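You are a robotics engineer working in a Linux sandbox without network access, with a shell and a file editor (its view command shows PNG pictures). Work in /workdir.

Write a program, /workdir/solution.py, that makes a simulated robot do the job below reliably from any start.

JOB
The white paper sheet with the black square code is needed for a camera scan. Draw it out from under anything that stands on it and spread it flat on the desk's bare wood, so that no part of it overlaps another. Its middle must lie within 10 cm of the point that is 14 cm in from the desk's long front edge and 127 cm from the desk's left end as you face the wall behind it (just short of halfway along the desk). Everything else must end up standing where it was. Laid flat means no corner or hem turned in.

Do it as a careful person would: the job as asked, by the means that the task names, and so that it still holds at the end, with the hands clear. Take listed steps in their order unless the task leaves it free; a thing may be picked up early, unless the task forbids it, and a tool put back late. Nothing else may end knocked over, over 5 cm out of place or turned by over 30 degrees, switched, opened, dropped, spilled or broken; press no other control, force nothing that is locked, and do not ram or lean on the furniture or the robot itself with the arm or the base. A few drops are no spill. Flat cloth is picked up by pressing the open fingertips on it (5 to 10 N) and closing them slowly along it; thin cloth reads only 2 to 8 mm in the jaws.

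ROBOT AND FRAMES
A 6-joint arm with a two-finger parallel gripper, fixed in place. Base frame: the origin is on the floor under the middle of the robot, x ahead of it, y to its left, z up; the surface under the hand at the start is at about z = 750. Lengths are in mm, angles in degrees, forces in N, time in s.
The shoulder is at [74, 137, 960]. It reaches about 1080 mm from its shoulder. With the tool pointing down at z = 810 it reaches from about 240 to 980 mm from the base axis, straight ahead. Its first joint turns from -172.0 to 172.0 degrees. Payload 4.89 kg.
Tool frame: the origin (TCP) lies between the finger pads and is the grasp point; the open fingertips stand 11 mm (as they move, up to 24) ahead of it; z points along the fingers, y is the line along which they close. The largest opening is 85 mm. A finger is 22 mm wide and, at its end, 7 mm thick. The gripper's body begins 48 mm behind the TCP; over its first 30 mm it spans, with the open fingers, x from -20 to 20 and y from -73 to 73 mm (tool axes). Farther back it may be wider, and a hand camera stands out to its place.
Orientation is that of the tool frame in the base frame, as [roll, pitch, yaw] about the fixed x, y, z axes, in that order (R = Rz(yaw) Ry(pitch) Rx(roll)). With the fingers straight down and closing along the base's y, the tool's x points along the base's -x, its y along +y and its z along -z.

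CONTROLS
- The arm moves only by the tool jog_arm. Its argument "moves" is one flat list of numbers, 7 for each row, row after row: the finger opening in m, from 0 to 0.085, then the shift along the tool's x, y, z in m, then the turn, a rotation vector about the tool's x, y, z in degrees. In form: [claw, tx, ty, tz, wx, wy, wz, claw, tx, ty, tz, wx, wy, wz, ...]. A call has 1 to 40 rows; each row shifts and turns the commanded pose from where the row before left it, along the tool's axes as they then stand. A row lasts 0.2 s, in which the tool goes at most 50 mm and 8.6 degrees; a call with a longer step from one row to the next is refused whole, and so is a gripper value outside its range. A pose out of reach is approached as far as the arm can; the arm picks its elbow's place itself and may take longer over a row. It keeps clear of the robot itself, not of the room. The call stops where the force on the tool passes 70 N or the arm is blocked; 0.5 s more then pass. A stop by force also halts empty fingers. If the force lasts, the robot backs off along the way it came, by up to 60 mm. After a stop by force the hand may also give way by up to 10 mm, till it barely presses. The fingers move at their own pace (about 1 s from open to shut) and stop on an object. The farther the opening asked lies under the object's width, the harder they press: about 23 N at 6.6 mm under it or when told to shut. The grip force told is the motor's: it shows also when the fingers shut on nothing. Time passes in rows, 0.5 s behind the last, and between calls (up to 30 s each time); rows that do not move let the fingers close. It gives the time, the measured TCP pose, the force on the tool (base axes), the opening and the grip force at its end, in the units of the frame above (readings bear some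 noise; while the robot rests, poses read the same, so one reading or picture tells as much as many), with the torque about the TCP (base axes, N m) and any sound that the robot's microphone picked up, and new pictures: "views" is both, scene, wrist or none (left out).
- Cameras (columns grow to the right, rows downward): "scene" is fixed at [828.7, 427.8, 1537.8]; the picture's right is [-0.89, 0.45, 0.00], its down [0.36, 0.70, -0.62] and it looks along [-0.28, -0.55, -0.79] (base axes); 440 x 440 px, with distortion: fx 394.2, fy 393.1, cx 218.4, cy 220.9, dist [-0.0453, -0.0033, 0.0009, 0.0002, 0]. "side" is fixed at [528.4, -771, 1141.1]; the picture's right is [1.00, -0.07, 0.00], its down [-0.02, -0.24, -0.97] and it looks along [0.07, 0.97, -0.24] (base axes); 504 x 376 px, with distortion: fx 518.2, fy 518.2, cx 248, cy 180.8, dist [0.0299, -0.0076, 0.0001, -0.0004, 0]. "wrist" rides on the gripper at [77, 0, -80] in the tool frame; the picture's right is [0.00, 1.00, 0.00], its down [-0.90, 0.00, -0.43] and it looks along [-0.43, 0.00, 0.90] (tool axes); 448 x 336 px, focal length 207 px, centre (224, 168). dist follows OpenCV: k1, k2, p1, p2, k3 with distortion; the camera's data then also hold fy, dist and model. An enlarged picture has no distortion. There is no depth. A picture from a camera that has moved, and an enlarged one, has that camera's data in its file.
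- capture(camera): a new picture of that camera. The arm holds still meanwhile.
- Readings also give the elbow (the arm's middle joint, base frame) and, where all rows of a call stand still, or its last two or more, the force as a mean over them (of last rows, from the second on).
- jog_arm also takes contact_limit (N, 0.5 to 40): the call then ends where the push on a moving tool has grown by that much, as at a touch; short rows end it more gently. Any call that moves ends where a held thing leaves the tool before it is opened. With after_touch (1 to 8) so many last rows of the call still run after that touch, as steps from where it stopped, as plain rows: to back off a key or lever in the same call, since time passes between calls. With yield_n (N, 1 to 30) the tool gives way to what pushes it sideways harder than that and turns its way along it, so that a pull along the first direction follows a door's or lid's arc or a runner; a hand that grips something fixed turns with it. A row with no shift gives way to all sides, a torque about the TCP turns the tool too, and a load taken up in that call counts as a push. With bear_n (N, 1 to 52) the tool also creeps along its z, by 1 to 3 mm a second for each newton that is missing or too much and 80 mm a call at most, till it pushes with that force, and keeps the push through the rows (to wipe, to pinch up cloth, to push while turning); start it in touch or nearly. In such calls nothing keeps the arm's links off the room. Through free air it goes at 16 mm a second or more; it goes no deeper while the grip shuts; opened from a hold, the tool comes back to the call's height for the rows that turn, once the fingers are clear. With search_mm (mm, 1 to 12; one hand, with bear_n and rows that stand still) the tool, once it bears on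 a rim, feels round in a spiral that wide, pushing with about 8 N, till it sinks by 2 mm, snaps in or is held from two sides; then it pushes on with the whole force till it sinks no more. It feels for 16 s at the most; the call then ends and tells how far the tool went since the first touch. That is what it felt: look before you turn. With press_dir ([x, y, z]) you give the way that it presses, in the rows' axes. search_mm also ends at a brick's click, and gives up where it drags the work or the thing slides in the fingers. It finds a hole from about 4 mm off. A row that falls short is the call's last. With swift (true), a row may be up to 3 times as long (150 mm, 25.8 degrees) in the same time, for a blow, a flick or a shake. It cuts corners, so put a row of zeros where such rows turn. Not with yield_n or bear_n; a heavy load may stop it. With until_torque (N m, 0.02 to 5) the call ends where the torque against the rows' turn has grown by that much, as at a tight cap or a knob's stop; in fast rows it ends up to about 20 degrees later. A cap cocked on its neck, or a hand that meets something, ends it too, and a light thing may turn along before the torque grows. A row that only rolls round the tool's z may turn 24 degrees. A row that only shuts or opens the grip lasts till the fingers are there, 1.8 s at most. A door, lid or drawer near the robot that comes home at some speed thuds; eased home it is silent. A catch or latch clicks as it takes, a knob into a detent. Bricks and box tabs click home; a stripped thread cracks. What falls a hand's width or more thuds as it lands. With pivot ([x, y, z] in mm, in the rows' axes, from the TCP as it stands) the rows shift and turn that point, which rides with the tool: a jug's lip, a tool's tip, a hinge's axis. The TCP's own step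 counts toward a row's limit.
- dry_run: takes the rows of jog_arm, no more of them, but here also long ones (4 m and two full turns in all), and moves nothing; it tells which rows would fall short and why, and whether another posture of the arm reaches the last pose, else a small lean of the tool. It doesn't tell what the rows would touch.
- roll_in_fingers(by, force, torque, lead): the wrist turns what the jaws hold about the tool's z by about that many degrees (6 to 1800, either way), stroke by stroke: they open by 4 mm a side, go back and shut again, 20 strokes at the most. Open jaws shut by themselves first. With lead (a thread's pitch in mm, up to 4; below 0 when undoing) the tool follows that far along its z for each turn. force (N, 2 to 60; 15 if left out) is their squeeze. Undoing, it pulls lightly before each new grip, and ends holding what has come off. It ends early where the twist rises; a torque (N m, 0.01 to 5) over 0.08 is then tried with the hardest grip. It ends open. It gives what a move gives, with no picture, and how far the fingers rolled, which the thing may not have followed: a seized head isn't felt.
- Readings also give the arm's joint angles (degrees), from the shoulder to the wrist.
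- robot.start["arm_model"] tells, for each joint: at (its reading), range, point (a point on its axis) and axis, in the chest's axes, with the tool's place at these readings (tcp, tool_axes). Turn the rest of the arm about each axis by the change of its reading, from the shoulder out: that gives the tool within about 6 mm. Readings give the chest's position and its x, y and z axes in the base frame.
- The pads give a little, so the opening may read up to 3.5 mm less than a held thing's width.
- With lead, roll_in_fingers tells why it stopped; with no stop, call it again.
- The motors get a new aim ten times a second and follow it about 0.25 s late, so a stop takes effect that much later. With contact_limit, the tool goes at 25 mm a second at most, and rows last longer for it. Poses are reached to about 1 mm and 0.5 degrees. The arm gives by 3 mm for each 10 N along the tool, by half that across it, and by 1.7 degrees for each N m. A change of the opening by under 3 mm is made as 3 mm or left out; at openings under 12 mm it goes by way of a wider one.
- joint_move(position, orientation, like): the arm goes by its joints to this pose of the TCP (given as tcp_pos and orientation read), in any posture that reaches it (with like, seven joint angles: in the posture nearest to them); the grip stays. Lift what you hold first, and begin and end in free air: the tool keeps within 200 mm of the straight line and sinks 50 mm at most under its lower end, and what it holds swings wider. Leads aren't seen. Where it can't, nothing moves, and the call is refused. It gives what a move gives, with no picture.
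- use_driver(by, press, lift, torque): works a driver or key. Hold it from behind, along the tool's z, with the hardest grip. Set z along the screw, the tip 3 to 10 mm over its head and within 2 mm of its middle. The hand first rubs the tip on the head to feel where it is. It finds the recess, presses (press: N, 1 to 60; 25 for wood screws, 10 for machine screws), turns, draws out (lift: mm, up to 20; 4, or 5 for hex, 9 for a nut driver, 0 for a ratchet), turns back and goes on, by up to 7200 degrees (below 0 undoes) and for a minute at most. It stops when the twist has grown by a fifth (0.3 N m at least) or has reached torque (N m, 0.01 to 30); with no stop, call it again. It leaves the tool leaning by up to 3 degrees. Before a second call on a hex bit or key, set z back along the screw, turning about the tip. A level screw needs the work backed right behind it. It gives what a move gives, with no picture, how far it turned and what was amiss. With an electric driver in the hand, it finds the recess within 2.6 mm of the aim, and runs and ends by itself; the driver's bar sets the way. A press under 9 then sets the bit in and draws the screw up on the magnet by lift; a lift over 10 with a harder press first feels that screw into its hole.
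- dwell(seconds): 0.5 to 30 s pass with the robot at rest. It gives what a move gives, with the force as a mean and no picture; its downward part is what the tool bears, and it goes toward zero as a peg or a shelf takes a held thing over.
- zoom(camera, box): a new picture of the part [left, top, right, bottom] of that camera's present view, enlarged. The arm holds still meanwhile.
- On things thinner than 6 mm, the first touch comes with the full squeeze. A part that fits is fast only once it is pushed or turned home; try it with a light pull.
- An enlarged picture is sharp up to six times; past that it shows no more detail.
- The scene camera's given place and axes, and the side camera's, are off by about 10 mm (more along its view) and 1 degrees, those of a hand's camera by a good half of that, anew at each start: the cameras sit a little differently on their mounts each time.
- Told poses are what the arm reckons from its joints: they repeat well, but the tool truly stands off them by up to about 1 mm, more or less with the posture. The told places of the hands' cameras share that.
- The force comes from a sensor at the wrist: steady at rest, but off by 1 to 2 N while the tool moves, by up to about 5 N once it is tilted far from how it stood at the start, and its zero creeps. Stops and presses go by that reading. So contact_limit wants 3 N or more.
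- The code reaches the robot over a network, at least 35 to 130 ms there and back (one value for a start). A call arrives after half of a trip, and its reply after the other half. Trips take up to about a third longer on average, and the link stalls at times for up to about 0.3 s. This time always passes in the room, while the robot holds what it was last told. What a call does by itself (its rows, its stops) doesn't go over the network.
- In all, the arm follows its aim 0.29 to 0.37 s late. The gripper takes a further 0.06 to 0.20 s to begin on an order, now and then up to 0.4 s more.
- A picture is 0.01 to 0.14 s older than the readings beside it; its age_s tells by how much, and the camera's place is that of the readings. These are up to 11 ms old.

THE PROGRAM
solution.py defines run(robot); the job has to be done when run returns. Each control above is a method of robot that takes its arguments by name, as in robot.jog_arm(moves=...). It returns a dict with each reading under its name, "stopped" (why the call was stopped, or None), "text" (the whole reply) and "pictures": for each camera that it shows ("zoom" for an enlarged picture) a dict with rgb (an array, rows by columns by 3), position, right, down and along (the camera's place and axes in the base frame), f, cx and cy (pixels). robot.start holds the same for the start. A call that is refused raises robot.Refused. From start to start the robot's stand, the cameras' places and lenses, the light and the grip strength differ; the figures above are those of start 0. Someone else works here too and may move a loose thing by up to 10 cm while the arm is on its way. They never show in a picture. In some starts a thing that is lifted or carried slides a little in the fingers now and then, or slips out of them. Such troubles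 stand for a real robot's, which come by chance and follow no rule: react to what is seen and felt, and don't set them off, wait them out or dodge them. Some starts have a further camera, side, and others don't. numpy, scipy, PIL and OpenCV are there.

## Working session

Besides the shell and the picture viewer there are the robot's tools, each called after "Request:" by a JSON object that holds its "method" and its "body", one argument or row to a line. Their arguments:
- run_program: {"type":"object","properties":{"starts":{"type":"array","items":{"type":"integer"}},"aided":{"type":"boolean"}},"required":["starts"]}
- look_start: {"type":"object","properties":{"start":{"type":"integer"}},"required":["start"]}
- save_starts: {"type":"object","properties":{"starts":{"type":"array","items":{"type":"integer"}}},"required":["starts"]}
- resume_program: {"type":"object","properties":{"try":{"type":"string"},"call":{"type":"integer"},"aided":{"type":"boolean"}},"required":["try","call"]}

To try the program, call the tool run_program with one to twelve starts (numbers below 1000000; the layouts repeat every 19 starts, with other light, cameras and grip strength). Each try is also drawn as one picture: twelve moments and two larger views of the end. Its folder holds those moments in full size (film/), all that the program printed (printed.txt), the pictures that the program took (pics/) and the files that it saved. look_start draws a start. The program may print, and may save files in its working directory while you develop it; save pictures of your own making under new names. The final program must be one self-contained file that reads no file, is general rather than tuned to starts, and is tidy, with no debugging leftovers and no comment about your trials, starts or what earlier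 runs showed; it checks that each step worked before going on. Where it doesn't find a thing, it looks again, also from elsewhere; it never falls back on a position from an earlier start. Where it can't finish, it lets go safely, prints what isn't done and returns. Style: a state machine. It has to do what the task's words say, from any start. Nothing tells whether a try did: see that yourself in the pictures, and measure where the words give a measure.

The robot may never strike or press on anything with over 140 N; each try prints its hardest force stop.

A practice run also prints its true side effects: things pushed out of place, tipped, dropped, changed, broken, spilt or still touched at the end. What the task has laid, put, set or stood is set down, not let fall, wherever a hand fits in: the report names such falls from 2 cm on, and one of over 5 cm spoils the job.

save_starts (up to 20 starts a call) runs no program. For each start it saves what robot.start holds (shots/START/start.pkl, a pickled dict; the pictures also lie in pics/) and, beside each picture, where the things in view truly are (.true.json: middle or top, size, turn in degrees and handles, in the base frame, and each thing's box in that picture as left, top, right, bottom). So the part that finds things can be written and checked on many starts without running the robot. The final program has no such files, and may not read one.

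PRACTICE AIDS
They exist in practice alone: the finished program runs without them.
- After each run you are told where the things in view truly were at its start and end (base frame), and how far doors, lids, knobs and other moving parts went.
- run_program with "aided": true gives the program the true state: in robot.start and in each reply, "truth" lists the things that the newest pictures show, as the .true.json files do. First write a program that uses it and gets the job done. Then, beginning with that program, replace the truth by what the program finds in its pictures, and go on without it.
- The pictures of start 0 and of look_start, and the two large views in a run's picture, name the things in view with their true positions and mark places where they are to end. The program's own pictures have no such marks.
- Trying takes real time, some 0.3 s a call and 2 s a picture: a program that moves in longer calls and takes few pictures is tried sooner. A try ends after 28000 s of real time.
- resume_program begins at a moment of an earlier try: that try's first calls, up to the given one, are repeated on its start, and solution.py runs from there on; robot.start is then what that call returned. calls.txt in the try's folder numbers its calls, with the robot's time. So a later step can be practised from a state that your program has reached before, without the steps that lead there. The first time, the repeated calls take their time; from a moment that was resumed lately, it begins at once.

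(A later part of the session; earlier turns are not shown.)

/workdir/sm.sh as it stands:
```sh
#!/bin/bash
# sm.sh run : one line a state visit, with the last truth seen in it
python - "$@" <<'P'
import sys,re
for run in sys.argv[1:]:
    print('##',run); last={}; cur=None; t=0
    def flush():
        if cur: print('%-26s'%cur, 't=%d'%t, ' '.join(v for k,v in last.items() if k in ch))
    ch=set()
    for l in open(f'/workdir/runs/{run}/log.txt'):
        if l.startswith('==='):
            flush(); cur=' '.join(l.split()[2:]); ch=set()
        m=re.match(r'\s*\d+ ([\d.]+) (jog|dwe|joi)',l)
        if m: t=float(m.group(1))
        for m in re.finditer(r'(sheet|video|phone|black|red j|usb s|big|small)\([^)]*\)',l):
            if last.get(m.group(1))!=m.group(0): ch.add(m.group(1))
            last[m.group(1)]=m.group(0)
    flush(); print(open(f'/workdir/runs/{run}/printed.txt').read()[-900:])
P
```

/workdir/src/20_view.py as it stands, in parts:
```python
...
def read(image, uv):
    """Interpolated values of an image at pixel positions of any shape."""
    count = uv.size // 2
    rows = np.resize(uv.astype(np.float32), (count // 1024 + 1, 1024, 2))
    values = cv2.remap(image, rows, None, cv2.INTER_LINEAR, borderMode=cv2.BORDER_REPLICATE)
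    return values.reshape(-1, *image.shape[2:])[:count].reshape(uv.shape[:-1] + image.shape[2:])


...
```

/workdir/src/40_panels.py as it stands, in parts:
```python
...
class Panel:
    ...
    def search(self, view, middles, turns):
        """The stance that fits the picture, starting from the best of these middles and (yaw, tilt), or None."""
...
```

```bash
cd /workdir && cat src/25_desk.py src/30_sheet.py src/45_wires.py; echo ------; cat tail.py mk.py ex.py sm2.sh rv.sh tl.py; echo -----; grep -n "def overlap" -A14 old/src_039/70_job.py; grep -n "def free_sheet" -A24 old/src_039/70_job.py
```

```text
# ------------------------------------------------------------------ the desk

def tint(rgb):
    return np.log((rgb[..., :2] + 5) / (rgb[..., 1:] + 5))


def is_wood(view, points, wood):
    """Which of these points in space the view shows in the tint of the desk's wood."""
    rgb = view.sample(points, blur(view.rgb, 1.0))
    return view.shows(points) & (rgb[..., 0] > 45) & (abs(tint(rgb) - wood) < [0.13, 0.22]).all(-1)


def find_wood_end(view, wood, start, length, half_width, z):
    """Pose of the straight border at which the wood ends when going ahead from the pose start, or None."""
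    step = 3.0
    local = grid((length / 2, 0), length / 2, half_width, step)[:, ::3]
    points = at_height(place(start, local), z)
    mask = is_wood(view, points, wood).astype(np.uint8)
    for operation in (cv2.MORPH_CLOSE, cv2.MORPH_OPEN):
        mask = cv2.morphologyEx(mask, operation, np.ones((7, 1)))
    last = len(mask) - 1 - mask[::-1].argmax(0)
    strips = np.flatnonzero(mask.any(0) & (last < len(mask) - 6))
    strips = strips[view.shows(points[last[strips] + 6, strips])]
    if len(strips) < 0.4 * mask.shape[1]:
        return None
    slope, offset, support = fit_line(local[0, strips, 1], (last[strips] + 0.5) * step, 1.5 * step)
    if support < 0.35 * mask.shape[1]:
        return None
    return np.r_[place(start, (offset, 0)), start[2] - np.degrees(np.arctan(slope))]


# ------------------------------------------------------------------ the sheet

def outline(half_x, half_y, step):
    """Points on the border of a rectangle, their outward normals and the number of their side."""
    points, normals, sides = [], [], []
    for side, normal in enumerate(np.array([[-1.0, 0], [0, -1], [1, 0], [0, 1]])):
        length = abs(normal @ [half_y, half_x]) - step / 2
        along = np.linspace(-length, length, int(2 * length / step) + 1)[:, None] * normal[::-1]
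        points.append(normal * [half_x, half_y] + along)
        normals.append(np.tile(normal, (len(along), 1)))
        sides.append(np.full(len(along), side))
    return np.concatenate(points), np.concatenate(normals), np.concatenate(sides)


class Sheet:
    """The white sheet with the black code in its middle; yaw 0 has a long side facing the robot."""

    name = 'sheet'
    zoom = 1.6
    eyes = ((-300, -40, 330), (-230, -100, 400), (-230, -240, 300))

    def find(self, view, near, reach, z):
        """Its pose within reach of the spot near, or None."""
        white = blur(whiteness(view.rgb), 0.8)
        pose = self.guess(view, white, near, reach, z)
        points, normals, sides = outline(*SHEET_HALF, 5.0)
        for span in (20.0, 8.0, 4.0):
            offsets = np.linspace(-span, span, 33)
            probes = at_height(place(pose, points[:, None] + normals[:, None] * offsets[:, None]), z)
            out = at_height(place(np.r_[0, 0, pose[2]], normals), 0)[:, None] * 2.0
            index, fall = peak(view.sample(probes - out, white) - view.sample(probes + out, white))
            seen = (fall > 0.15) & view.shows(probes).all(1)
            if seen.sum() < 40:
                return None
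            edge = place(pose, points + normals * np.interp(index, np.arange(33), offsets)[:, None])

            def misfit(trial):
                return ((unplace(trial, edge) - points) * normals).sum(1)
            pose = least_squares(lambda trial: misfit(trial)[seen], pose, loss='cauchy', f_scale=span / 6).x
        good = seen & (abs(misfit(pose)) < 3.0)
        shares = np.array([good[sides == side].mean() for side in range(4)])
        if good.mean() < 0.35 or min(shares[::2].max(), shares[1::2].max()) < 0.3:
            return None
        code = view.sample(at_height(place(pose, grid((0, 0), 34, 34, 2)), z), white)
        paper = view.sample(at_height(place(pose, (points - 10 * normals)[good]), z), white)
        return pose if (code < np.median(paper) - 0.3).mean() > 0.15 else None

    @staticmethod
    def guess(view, white, near, reach, z):
        """The pose at which a rectangle of its size is whitest inside and darkest around."""
        step = 5.0
        window = grid((0, 0), 195, 195, step)
        spots = at_height(grid(near, reach + 195, reach + 195, step), z)
        low, high = np.percentile(white, [50, 99])
        top = np.clip((view.sample(spots, white) - low) / max(high - low, 0.5), 0, 0.8) * view.shows(spots)
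        best_score, best = -np.inf, None
        for yaw in range(-90, 90, 3):
            depth = (SHEET_HALF - abs(unplace(np.r_[0, 0, yaw], window))).min(-1)
            shape = np.where(depth > 0, np.where(depth < 25, 1.0, 0.3), -1.0 * (depth > -20))
            scores = cv2.matchTemplate(top.astype(np.float32), shape.astype(np.float32), cv2.TM_CCORR)
            if scores.max() > best_score:
                index = np.array(np.unravel_index(scores.argmax(), scores.shape))
                best_score, best = scores.max(), np.r_[near[:2] + index * step - reach, yaw]
        return best

    @staticmethod
    def lies_open(view, pose, wood, z):
        """Whether the view shows paper right into all four corners, and bare wood all around."""
        inner, outer = (at_height(place(pose, outline(*(SHEET_HALF + grow), 3.0)[0]), z) for grow in (-5, 8))
        white = whiteness(view.sample(inner))
        return (white > np.median(white) - 0.5).all() and is_wood(view, outer, wood).mean() > 0.9


SHEET = Sheet()


# ------------------------------------------------------------------ the wires

class Wire:
    """A thin red or dark wire. Its pose is that of the bow near its middle, where two fingertips can push it."""

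    def __init__(self, course, red):
        self.name = 'red wire' if red else 'dark wire'
        self.course, self.red = course, red
        along = np.gradient(course, axis=0)
        self.normals = along[:, ::-1] * [1, -1] / np.linalg.norm(along, axis=1, keepdims=True)

    def contrast(self, view, image, spots, yaw, z):
        """Laid at each of the spots, how far the image stands out over both sides of its course."""
        courses = (place(np.r_[0, 0, yaw], self.course + side * self.normals) for side in (0, -2.2, 2.2))
        on, left, right = (view.sample(at_height(spots[:, None] + course, z + WIRE_THICKNESS / 2), image)
                           for course in courses)
        return np.clip(on - np.maximum(left, right), -0.05, 0.3)

    def find(self, view, near, reach, z):
        """Its pose up to reach before or behind the pose near, or None; its halves may have turned apart."""
        rgb = blur(view.rgb, 0.8)
        image = redness(rgb) if self.red else -np.log(rgb.max(-1) + 20)
        spots = grid(near, reach, 18, 1.0).reshape(-1, 2)
        yaws = near[2] + np.arange(-36, 37, 1.5)
        halves = (np.array_split(self.contrast(view, image, spots, yaw, z), 2, axis=1) for yaw in yaws)
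        scores = np.array([[first.mean(1), second.mean(1)] for first, second in halves])
        totals = scores.max(0).mean(0)
        best = totals.argmax()
        rival = totals[abs(spots - spots[best])[:, 0] > 12].max()
        if totals[best] < max(0.11, 1.4 * rival) or scores[:, :, best].max(0).min() < 0.08:
            return None
        return np.r_[spots[best], yaws[scores[:, :, best].argmax(0)].mean()]


def thin_course(spots, step):
    """The middle line of a patch of spots that lie step apart, if it is long, thin and smooth; else None."""
    spread = spots - spots.mean(0)
    along = spread @ np.linalg.svd(spread, full_matrices=False)[2][0]
    if np.ptp(along) < 70 or len(spots) * step ** 2 / np.ptp(along) > 5:
        return None
    stations = np.arange(along.min() + 1.5, along.max() - 1.5, 3.0)
    course = np.array([spots[abs(along - station) < 1.5].mean(0) for station in stations])
    return course if np.linalg.norm(np.diff(course, 2, axis=0), axis=1).mean() < 0.6 else None


def find_wires_on_sheet(view, sheet, receiver, z):
    """The wires that lie on the sheet's blank part, clear of the receiver, with their poses."""
    step = 0.5
    local = grid((0, 0), *(SHEET_HALF + 12), step)
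    points = at_height(place(sheet, local), z + WIRE_THICKNESS / 2)
    rgb = blur(view.sample(points), 1.0)
    white = whiteness(rgb)
    disc = cv2.getStructuringElement(cv2.MORPH_ELLIPSE, (11, 11))
    ground = cv2.morphologyEx(white, cv2.MORPH_CLOSE, disc)
    ahead, left = np.moveaxis(unplace(receiver, points[..., :2]), -1, 0)
    clear = (ahead > RECEIVER_DEPTH) | (left < -RECEIVER.size[1] / 2 - 10)
    clear &= view.shows(points) & (abs(local).max(-1) > CODE_HALF)
    paper = (abs(local) < SHEET_HALF + 2).all(-1) & (ground > np.percentile(white, 80) - 0.9)
    reddish = cv2.morphologyEx(rgb[..., 0] - rgb[..., 1], cv2.MORPH_TOPHAT, disc) > 22
    dark = paper & (ground - white > 0.25) & (blur(reddish.astype(np.float32), 1.0) < 0.02)
    wires = {}
    for red, mask in ((False, dark), (True, reddish)):
        labels = cv2.connectedComponents((mask & clear).astype(np.uint8))[1]
        for label in np.flatnonzero(np.bincount(labels.ravel())[1:] > 150) + 1:
            course = thin_course(points[labels == label][:, :2], step)
            if course is not None and paper[labels == label].mean() > 0.5:
                middle = np.arange(-5, 6) + len(course) // 2
                chords = (course[middle - 4] + course[middle + 4]) / 2
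                pose = np.r_[chords[unplace(receiver, chords)[:, 0].argmax()], 0.0]
                wires[Wire(unplace(pose, course), red)] = pose
    return wires


------


# ======================= development wrapper (not part of the final program)
import pickle as _pk, base64 as _b64, traceback as _tb, time as _time
_RESUME = None
_STOP = None
_NAMES = ('marker sheet', 'video receiver', 'phone', 'black jumper wire', 'red jumper wire', 'usb stick', 'inner heavy motor', 'aisle side small motor')
def _log(*a):
    with open('log.txt', 'a') as f: print(*a, file=f)
def _tr(r):
    out = []
    for t in r.get('truth', []) or []:
        if t['name'] == 'marker sheet':
            c = np.array(t['own_corners'])[:, :2]; e = c[0] - c[1] + c[3] - c[2]
            out.append('sheet(%.0f,%.0f,%.1f top%.0f c0=%.0f%s)' % (*c.mean(0), np.degrees(np.arctan2(e[1], e[0])) - 90, t['top_z'], t['own_corners'][0][2], '' if t.get('lies_open') == 1 else ' open%s' % t.get('lies_open')))
        elif 'motor' in t['name'] and t['name'] in _NAMES:
            out.append('%s(%.0f,%.0f)' % ('big' if 'heavy' in t['name'] else 'small', *t['centre'][:2]))
        elif t['name'] in _NAMES:
            out.append('%s(%.0f,%.0f,%.0f%s)' % (t['name'][:5], *t['centre'], '' if t.get('yaw') is None else ' y%.0f t%s' % (t['yaw'] + 90, t.get('tilt'))))
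    return ' '.join(out)
class _Proxy:
    def __init__(s, robot, n=0):
        s._r = robot; s.start = robot.start; s.Refused = robot.Refused; s.n = n; s.aided = bool(robot.start.get('truth'))
    def __getattr__(s, name):
        def call(**k):
            if name == 'jog_arm' and s.aided and _TRACE and ('bear_n' in k or 'contact_limit' in k): k['views'] = 'wrist'
            r = getattr(s._r, name)(**k); s.n += 1
            if name in ('zoom', 'capture'):
                pic = dict(next(iter(r['pictures'].values()))); pic['truth'] = r.get('truth', [])
                _pk.dump(pic, open('v%03d.pkl' % s.n, 'wb')); _log('%3d %s' % (s.n, name), _tr(r))
            else:
                _log('%3d %.1f %s' % (s.n, r['time'], name[:3]), r['tcp_pos'], r['orientation'], 'F', r['contact_force'], 'op', r['opening'], r['finger_force'],
                     {a: b for a, b in k.items() if a in ('bear_n', 'contact_limit')} or '', (r['stopped'] or '')[:70], r.get('sound') or '', _tr(r) if 'views' in k else '')
            return r
        return call
_TRACE = False
_KEYS = 'z wood_z yaw wood mat_edge goal park tows bumps check_again'.split()
_watch = Hold.watch
def _watched(self):
    ok = _watch(self); _log('    held', ok, self.stance(), 'seat', self.seat, round(float(self.slant), 1)); return ok
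Hold.watch = _watched
_search = Panel.search
def _searched(self, *a):
    s = _search(self, *a)
    if self is RECEIVER: _log('    stance', s)
    return s
Panel.search = _searched
def _dump(job):
    key = lambda t: t.name
    return dict({k: getattr(job, k) for k in _KEYS}, state=job.state.name, mount=job.hand.mount, flipped=job.hand.flipped, claw=job.hand.claw,
                visits={k.name: v for k, v in job.visits.items()}, wires=[(w.course, w.red) for w in job.wires],
                home={key(t): p for t, p in job.home.items()}, seen={key(t): p for t, p in job.seen.items()})
def run(robot):
    np.set_printoptions(precision=1, suppress=True, linewidth=200)
    if _RESUME:
        n, d, lens = _pk.loads(_b64.b64decode(_RESUME))
        proxy = _Proxy(robot, n); proxy.start = robot.jog_arm(moves=[d['claw'] / 1000, 0, 0, 0, 0, 0, 0], views='wrist'); proxy.n += 1
        proxy.aided = bool(proxy.start.get('truth'))
        job = Job(proxy)
        for k in _KEYS: setattr(job, k, d.get(k, 0))
        job.state = State[d['state']]; job.hand.mount = d['mount']; job.hand.flipped = d['flipped']; job.hand.claw = d['claw']
        job.visits = Counter({State[k]: v for k, v in d['visits'].items()}); job.wires = [Wire(*w) for w in d['wires']]
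        things = {t.name: t for t in [SHEET, PHONE, RECEIVER] + job.wires}
        job.home = {things[k]: v for k, v in d['home'].items()}; job.seen = {things[k]: v for k, v in d['seen'].items()}
    else:
        proxy = _Proxy(robot); job = Job(proxy)
    step = job.step
    def logged():
        before = job.state
        _pk.dump(_dump(job), open('j%03d.pkl' % proxy.n, 'wb'))
        _log('=== call', proxy.n, before.name)
        if _STOP == before.name: job.state = State.END; return
        step()
        _log('    ->', job.state.name, {t.name: p.round(1).tolist() for t, p in job.seen.items()})
        if before is State.NOTE_PLACES: _log('    mount', job.hand.mount, 'z', job.z, 'yaw', job.yaw, 'mat', job.mat_edge, 'goal', job.goal, 'park', job.park)
    job.step = logged
    job.run()
"""mk.py final | dev [stop=STATE] [trace] [resume=RUN:CALL]"""
import sys,glob,pickle,base64
src=''.join(open(f).read() for f in sorted(glob.glob('/workdir/src/*.py')))
if sys.argv[1]=='dev':
    t=open('/workdir/tail.py').read()
    for a in sys.argv[2:]:
        if a.startswith('stop='): t=t.replace('_STOP = None','_STOP = %r'%a[5:])
        if a=='trace': t=t.replace('_TRACE = False','_TRACE = True')
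        if a.startswith('resume='):
            r,n=a[7:].split(':'); d=pickle.load(open('/workdir/runs/%s/j%03d.pkl'%(r,int(n)),'rb'))
            t=t.replace('_RESUME = None','_RESUME = %r'%base64.b64encode(pickle.dumps((int(n),d,None))).decode())
    src+=t
open('/workdir/solution.py','w').write(src); compile(src,'s','exec'); print(len(src.splitlines()),'lines; longest',max(map(len,src.split('# =====')[0].splitlines())))
"""ex.py resume=RUN:CALL file : builds solution.py = program + dev wrapper whose job.run is replaced by experiment(job) from file"""
import sys,subprocess
subprocess.run(['python','mk.py','dev']+[a for a in sys.argv[1:] if not a.endswith('.py')],check=True)
s=open('solution.py').read().replace("    job.run()\n","    experiment(job)\n")
s+='''
def snap(job, cam='wrist', box=None):
    r = job.hand.robot
    return r.capture(camera=cam) if box is None else r.zoom(camera=cam, box=box)
def scene_box(job, p, half=37):
    pic = job.hand.robot._r.capture(camera='scene')['pictures']['scene'] if not hasattr(job,'_sc') else job._sc
    if not hasattr(job,'_sc'): job.hand.robot.n += 1
    job._sc = pic
    u, v = View(pic, np.zeros(6)).pixels(np.array(p, float))
    return [int(u-half), int(v-half), int(u+half), int(v+half)]
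'''+open([a for a in sys.argv[1:] if a.endswith('.py')][0]).read()
open('solution.py','w').write(s); compile(s,'s','exec')
#!/bin/bash
./sm.sh "$@" | sed 's/  */ /g; s/usb s(84[34],[0-9]*,758 y86 t90)//; s/,793 / /; s/,75[345])/)/g' | grep '(\|##' | cut -c1-170
#!/bin/bash
# rv.sh run : receiver pushes
python - "$@" <<'P'
import sys,re
for run in sys.argv[1:]:
    print('##',run); on=False
    for l in open(f'/workdir/runs/{run}/log.txt'):
        if l.startswith('==='): on='RECEIVER' in l or 'FREE' in l; continue
        if on and ('contact_limit' in l or 'bear_n' in l):
            m=re.match(r'\s*(\d+) \S+ jog (\[.*?\]) \[.*?\] F (\[.*?\])',l); v=re.search(r'video\(.*?\)',l); s=re.search(r'sheet\((.*?) top',l)
            print(m.group(1),m.group(2).replace(' ',''),m.group(3).replace(' ',''),v and v.group(0)[5:],s and s.group(1),'STOP' if 'stopped' in l else '')
P
import sys,glob,pickle
for run in sys.argv[2:]:
    last={}; out=[]
    for f in sorted(glob.glob(f'/workdir/runs/{run}/v*.pkl')):
        for t in pickle.load(open(f,'rb'))['truth']:
            if t['name'] in sys.argv[1].split(','):
                k=t['name']; v=(int(t['centre'][0]),int(t['centre'][1]),t.get('yaw'))
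                if k not in last or max(abs(v[0]-last[k][0]),abs(v[1]-last[k][1]))>1: out.append('%s %s%s'%(f[-7:-4],k[:7],v)); last[k]=v
    print(run,'; '.join(out))
-----
374:    def overlap(self):
375-        """How far the receiver has to slide ahead to stand clear of the sheet."""
376-        feet = place(self.seen[RECEIVER], RECEIVER_FEET)
377-        ahead = turn('z', self.yaw)[:2, 0]
378-        return next(way for way in range(0, 400, 2) if not self.on_sheet(feet + way * ahead, 4))
379-
380-    def free_sheet(self):
381-        """Pushes the receiver along the sheet and draws both out again, till its way home leads off the sheet."""
382-        receiver, sheet = self.locate(RECEIVER), self.locate(SHEET, 150)
383-        room, depth = self.depth(self.home[RECEIVER]) - self.depth(receiver), self.depth(receiver)
384-        if self.overlap() <= max(room - 20, 0):
385-            return State.RETURN_RECEIVER
386-        if depth < DRAWN_DEPTH + PUSH_STAGE / 2:
387-            self.push(receiver, receiver + (self.home[RECEIVER] - receiver) * min(PUSH_STAGE / room, 1))
388-        else:
380:    def free_sheet(self):
381-        """Pushes the receiver along the sheet and draws both out again, till its way home leads off the sheet."""
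382-        receiver, sheet = self.locate(RECEIVER), self.locate(SHEET, 150)
383-        room, depth = self.depth(self.home[RECEIVER]) - self.depth(receiver), self.depth(receiver)
384-        if self.overlap() <= max(room - 20, 0):
385-            return State.RETURN_RECEIVER
386-        if depth < DRAWN_DEPTH + PUSH_STAGE / 2:
387-            self.push(receiver, receiver + (self.home[RECEIVER] - receiver) * min(PUSH_STAGE / room, 1))
388-        else:
389-            spots = self.press_spots(sheet)
390-            spot = spots[np.linalg.norm((spots - receiver[:2]) * [0.3, 1], axis=1).argmin()]
391-            drawn = np.r_[self.near(sheet, (max(DRAWN_DEPTH - depth, -90), 0))[:2], sheet[2]]
392-            self.slide(sheet, spot, [drawn], 10.0)
393-            self.seen[RECEIVER] = carried(sheet, drawn, receiver)
394-        return State.FREE_SHEET
395-
396-    def lay_sheet(self):
397-        sheet = self.locate(SHEET, 150)
398-        if self.overlap():
399-            return State.FREE_SHEET
400-        goal = np.r_[self.goal[:2], sheet[2] + wrap(self.yaw - sheet[2], 180)]
401-        distance, angle = apart(sheet, goal)
402-        if distance > 20 or angle > 6:
403-            spots = self.press_spots(sheet)
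404-            spot = spots[np.linalg.norm(spots - sheet[:2], axis=1).argmin()]
```

View /workdir/start0/pics/000_scene.png

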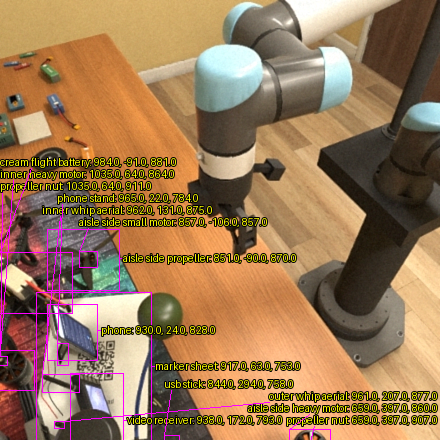

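```bash
cd /workdir && ./sm2.sh 041_start0 041_start3 041_start1 | cut -c1-150; ./rv.sh 041_start0 041_start3 | cut -c1-140
```

```text
## 041_start0
0 FIND_SHEET t=1 sheet(917,62,-22.6 top754 c0=753)
2 CALIBRATE t=23 phone(930,24,828 y-3 t77) video(938,172 y1 t73)
25 PARK_PHONE t=100 phone(699,-273,826 y-3 t81) video(939,172 y1 t73) black(1006,76) red j(1017,74) 
62 PARK_PHONE t=101 phone(704,-273,825 y-3 t77)
64 DRAW_SHEET t=135 sheet(803,73,-23.2 top754 c0=753) video(826,182 y0 t73) black(896,85) red j(906,84) usb s(836,296,758 y70 t90)
80 DRAW_SHEET t=149 sheet(784,70,-25.6 top754 c0=753) video(811,178 y-2 t73) black(878,78) red j(888,76)
89 DRAW_SHEET t=150 sheet(784,70,-25.7 top754 c0=752)
93 RETURN_WIRES t=217 video(812,178 y-2 t73) black(1005,75) red j(1007,73)
124 RETURN_WIRES t=219 black(1005,74)
126 FREE_SHEET t=254 sheet(806,69,-24.5 top754 c0=753) video(940,183 y1 t77)
142 FREE_SHEET t=274 sheet(718,73,-25.3 top754 c0=750) video(895,190 y-37 t74)
153 FREE_SHEET t=298 video(943,173 y-1 t73)
174 LAY_SHEET t=327 sheet(614,-28,0.2 top750 c0=750)
188 RETURN_PHONE t=393 phone(933,31,829 y-3 t81)
225 RETURN_PHONE t=394 phone(936,31,828 y-3 t78)
## 041_start3
0 FIND_SHEET t=1 sheet(917,62,-22.6 top754 c0=753)
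2 CALIBRATE t=23 phone(930,24,828 y-3 t77) video(938,172 y1 t73) 
25 PARK_PHONE t=95 phone(701,-198,826 y-3 t81) black(1006,76) red j(1017,74)
60 PARK_PHONE t=123 phone(696,-276,826 y-3 t81)
81 PARK_PHONE t=124 phone(704,-276,825 y-3 t77)
83 DRAW_SHEET t=157 sheet(799,75,-23.3 top759 c0=752) video(822,184 y0 t73) usb s(834,296,758 y66 t90) black(892,87) red j(903,85)
99 DRAW_SHEET t=171 sheet(780,70,-25.5 top754 c0=752) video(807,178 y-2 t73) black(874,78) red j(885,75)
112 RETURN_WIRES t=239 sheet(780,70,-25.6 top754 c0=752) video(808,178 y-2 t73) black(1006,75) red j(1009,74)
145 FREE_SHEET t=277 sheet(803,67,-23.6 top754 c0=753) video(940,182 y1 t79) usb s(835,296,758 y66 t90)
162 FREE_SHEET t=297 sheet(716,72,-23.4 top754 c0=750) video(891,192 y-41 t78)
173 FREE_SHEET t=321 sheet(716,72,-23.3 top754 c0=750) video(941,173 y0 t78)
192 OPEN_STAND t=345 video(945,173 y0 t73)
202 OPEN_STAND t=363 video(945,173 y0 t73)
272 OPEN_STAND t=488 black(1007,75)
302 OPEN_STAND t=542 red j(1010,74)
332 OPEN_STAND t=596 video(946,173 y0 t73)
342 OPEN_STAND t=614 video(946,173 y0 t73)
392 LAY_SHEET t=707 sheet(613,-32,0.0 top750 c0=750)
406 RETURN_PHONE t=745 phone(713,-277,826 y0 t80)
428 RETURN_PHONE t=799 phone(932,32,829 y-4 t81)
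463 RETURN_PHONE t=800 phone(936,32,828 y-3 t77)
Not done: opening the receiver's stand as it was (it did not come right).
## 041_start1
0 FIND_SHEET t=2 sheet(917,-37,-22.6 top754 c0=753)
2 CALIBRATE t=23 phone(930,-76,828 y-3 t77) video(938,72 y1 t73)
25 PARK_PHONE t=75 phone(779,-61,826 y-3 t81) black(1006,-23) red j(1017,-26)
52 PARK_PHONE t=97 phone(778,-62,826 y-4 t82) 
69 PARK_PHONE t=127 phone(711,-141,826 y-3 t81) video(939,72 y1 t73)
92 PARK_PHONE t=149 sheet(917,-37,-22.6 top754 c0=753) phone(714,-142,826 y-4 t79)
111 PARK_PHONE t=184 sheet(917,-37,-22.6 top754 c0=753) phone(699,-378,826 y-3 t81)
136 PARK_PHONE t=185 phone(707,-378,825 y-3 t77)
138 DRAW_SHEET t=217 sheet(801,-26,-23.2 top754 c0=753) video(824,83 y0 t73) black(894,-14) red j(905,-16) usb s(835,196,758 y68 t90)
154 DRAW_SHEET t=230 sheet(784,-30,-24.8 top754 c0=753) video(810,79 y-1 t73) black(878,-20) red j(888,-23)
163 DRAW_SHEET t=232 sheet(784,-30,-24.9 top754 c0=752)
165 FIND_WIRES t=234 black(877,-20)
167 RETURN_WIRES t=296 sheet(784,-30,-24.9 top754 c0=752) black(1006,-24) red j(1009,-26)
200 FREE_SHEET t=331 sheet(806,-32,-23.6 top754 c0=753) video(940,81 y1 t76) usb s(836,196,758 y68 t90)
216 FREE_SHEET t=350 sheet(719,-31,-23.6 top754 c0=750) video(897,88 y-35 t73)
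227 FREE_SHEET t=372 sheet(719,-31,-23.7 top754 c0=750) video(942,72 y-1 t73)
248 LAY_SHEET t=400 sheet(614,-134,0.6 top750 c0=750)
262 RETURN_PHONE t=440 phone(703,-335,826 y-5 t81)
286 RETURN_PHONE t=466 phone(703,-323,826 y-4 t81)
308 RETURN_PHONE t=515 phone(931,-69,829 y-3 t81)
343 RETURN_PHONE t=516 phone(935,-69,828 y-3 t78)
## 041_start0
133 [760.0,179.0,777.7] [4.0,2.1,1.4] (812,178,793 y-2 t73) 784,70,-25.7 
134 [779.7,177.4,777.7] [3.2,2.2,0.9] (813,177,793 y-2 t73) 784,70,-25.7 
135 [802.1,176.6,778.7] [3.3,2.0,1.4] (835,178,793 y0 t73) 785,70,-25.7 
136 [823.3,176.6,778.4] [2.5,2.0,1.4] (856,179,793 y2 t73) 791,69,-25.2 
137 [844.3,176.7,777.9] [2.5,2.0,1.5] (875,180,793 y3 t76) 803,69,-24.7 
138 [867.2,177.8,779.0] [3.1,2.5,1.3] (898,181,793 y4 t77) 806,68,-24.7 
139 [887.4,179.9,778.1] [3.4,2.3,1.6] (918,183,793 y3 t77) 806,68,-24.6 
140 [909.2,181.1,778.0] [2.3,2.0,1.8] (940,183,793 y1 t77) 806,69,-24.5 
149 [751.1,110.3,774.6] [-0.2,0.3,1.1] (940,183,793 y1 t77) 806,69,-24.6 STOP
150 [751.2,110.3,774.5] [-3.2,0.3,11.5] (940,183,793 y1 t77) 806,69,-24.6 
151 [663.9,114.7,774.7] [4.6,0.5,10.2] (895,190,793 y-37 t74) 718,73,-25.3 
160 [855.0,222.5,778.3] [4.0,0.9,0.3] (895,190,793 y-37 t74) 718,73,-25.3 
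161 [870.0,209.7,778.3] [3.8,1.2,1.1] (896,190,793 y-37 t74) 718,73,-25.3 
162 [880.2,192.7,778.5] [3.3,2.5,2.3] (914,179,793 y-22 t74) 718,73,-25.3 
163 [894.0,181.8,778.5] [2.3,2.1,2.5] (931,174,793 y-9 t73) 718,73,-25.3 
164 [909.1,180.9,777.4] [1.7,2.7,3.6] (943,173,793 y-1 t73) 718,73,-25.3 
## 041_start3
152 [755.9,178.6,778.8] [-0.4,0.6,1.2] (808,178,793 y-2 t73) 780,70,-25.6 
153 [775.5,175.9,778.6] [-1.1,0.6,0.9] (808,178,793 y-2 t73) 780,70,-25.6 
154 [794.4,174.7,779.2] [-1.4,1.0,0.7] (827,177,793 y0 t73) 780,70,-25.5 
155 [814.9,174.8,779.4] [-1.5,0.9,1.0] (847,178,793 y2 t73) 782,69,-25.3 
156 [833.1,174.4,779.3] [-1.2,0.8,0.9] (864,178,793 y3 t77) 794,68,-24.1 
157 [852.3,175.8,779.0] [-0.9,0.2,1.4] (883,180,793 y3 t79) 803,67,-23.5 
158 [871.6,176.5,779.1] [-1.0,0.5,1.2] (902,181,793 y3 t79) 803,67,-23.5 
159 [890.9,178.5,777.8] [-1.4,0.8,1.7] (921,182,793 y3 t79) 803,67,-23.5 
160 [910.0,179.6,779.0] [-0.8,0.3,0.9] (940,182,793 y1 t79) 803,67,-23.6 
169 [750.4,109.6,774.9] [-0.2,0.1,1.4] (940,182,793 y1 t79) 803,67,-23.6 STOP
170 [750.5,109.6,774.8] [-2.8,0.4,9.5] (940,182,793 y1 t79) 803,67,-23.7 
171 [663.3,114.7,774.6] [4.4,0.0,10.6] (891,192,793 y-41 t78) 716,72,-23.4 
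180 [851.8,225.7,779.2] [0.2,-0.5,0.6] (891,192,793 y-41 t78) 716,72,-23.3 
181 [866.6,211.7,778.5] [0.6,-0.2,0.4] (891,192,793 y-41 t78) 716,72,-23.3 
182 [876.7,191.3,779.9] [-1.0,1.6,1.7] (909,180,793 y-24 t78) 716,72,-23.3 
183 [893.3,179.8,778.5] [-1.6,1.6,2.3] (928,174,793 y-9 t78) 716,72,-23.3 
184 [909.9,179.5,779.0] [-2.4,1.0,3.1] (941,173,793 y0 t78) 716,72,-23.3 
```

```bash
cd /workdir && python - <<'P'
import re,glob
for run in sorted(glob.glob('runs/041_start*')+glob.glob('runs/039_start*')):
    out=[]; st=''; tt=None
    try: L=open(run+'/log.txt').read().splitlines()
    except Exception as e: continue
    for l in L:
        if l.startswith('==='): st=l.split()[-1]
        m=re.search(r'video\(.*? t(\d+)',l)
        if m: tt=m.group(1)
        if l.strip().startswith('stance') and '[' in l:
            v=l[l.index('[')+1:l.index(']')].split(); out.append('%s:%s/%s'%(st[:4],v[4],tt))
    print(run[5:],' '.join(out[:12]))
P
cat dev.py
```

```text
039_start0 NOTE:73.4/73 FREE:73.9/73 FREE:74.7/74 FREE:74.4/74 FREE:79./79 FREE:79./79 FREE:79.3/79 FREE:79.4/79 FREE:80.4/80 FREE:80.6/80 FREE:80.5/80 FREE:79.7/80
039_start2 NOTE:73./73 FREE:73.4/73 FREE:73.4/73 FREE:73.1/73 FREE:73.7/73 FREE:73.6/73 RETU:73.8/73 RETU:73.2/73 OPEN:74.8/73 RETU:73.6/73 OPEN:75./73
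039_start4 NOTE:73.4/73 FREE:73.5/73 FREE:74./73 FREE:73.8/73 FREE:76.8/77 FREE:76.8/77 FREE:78.3/78 FREE:78.3/78 FREE:78.2/78 FREE:77./77 RETU:77./77 RETU:73.3/73
039_start5 NOTE:73.6/73 FREE:74./73 FREE:74./73 FREE:73.9/73 FREE:78./77 FREE:77.9/77 FREE:80.2/80 FREE:80.2/80 FREE:90.3/90 FREE:90.2/90 FREE:83./83 FREE:89.9/90
039_start7 NOTE:71.4/73 FREE:72.6/73 FREE:72.1/74 FREE:72.9/74 FREE:73.2/74 FREE:73.6/74 FREE:71.9/73 FREE:71.9/73 RETU:71./73 RETU:72.5/73 OPEN:73.3/73 RETU:71.5/73
039_start8 NOTE:74./73 FREE:74.2/73 FREE:74.9/74 FREE:74.9/74 FREE:75.8/75 FREE:75.6/75 FREE:76.1/75 FREE:75.9/75 RETU:75.9/75 RETU:74.1/73 OPEN:74.8/73 RETU:74.1/73
041_start0 NOTE:73.8/73 FREE:73.7/73 FREE:77.7/77 FREE:74.1/74 FREE:73.7/73 RETU:73.6/73 OPEN:74.6/73 RETU:73.5/73 OPEN:74.5/73
041_start1 NOTE:73.7/73 FREE:74.1/73 FREE:77.2/76 FREE:72.9/73 FREE:73.9/73 RETU:74.1/73 OPEN:75.1/73 RETU:74./73 OPEN:75.2/73
041_start11 NOTE:72.8/73 FREE:73./73 FREE:79.1/79 FREE:78.7/79 FREE:79./79 RETU:79./79 OPEN:79.9/79 OPEN:74.2/73
041_start3 NOTE:75.2/73 FREE:75.2/73 FREE:80.3/79 FREE:78.7/78 FREE:79.9/78 RETU:79.9/78 OPEN:80.5/78 OPEN:76./73 OPEN:76.4/73 OPEN:76.4/73 OPEN:76.1/73 OPEN:76.3/73
041_start5 NOTE:73.5/73 FREE:73.7/73 FREE:79.8/80 FREE:79.6/80 FREE:89.9/90 RETU:90./90 OPEN:90.9/90 OPEN:74.9/73 RETU:74.1/73 OPEN:75.1/73
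041_start7 NOTE:71.1/73 FREE:72.2/73 FREE:75.7/77 FREE:74.2/75 FREE:71.5/73 FREE:72./73 FREE:72.9/73 RETU:71.7/73 OPEN:73.2/73 RETU:72.7/73 OPEN:73.3/73
import glob,pickle,time,sys
DEBUG=False
exec(''.join(open(f).read() for f in sorted(glob.glob('/workdir/src/*.py'))))
def P(run,n): return pickle.load(open(f'/workdir/runs/{run}/{n}.pkl','rb'))
def T(p,name):
    for t in p['truth']:
        if t['name']==name: return t
def sheet_truth(p):
    c=np.array(T(p,'marker sheet')['own_corners'])[:,:2]; d=c[3]-c[0]+c[2]-c[1]; e=c[0]-c[1]+c[3]-c[2]
    return np.r_[c.mean(0), np.degrees(np.arctan2(e[1],e[0]))-90]
S19=[0,1,2,3,4,6,9,11,12,13,15,18]
np.set_printoptions(precision=1,suppress=True,linewidth=200)
```

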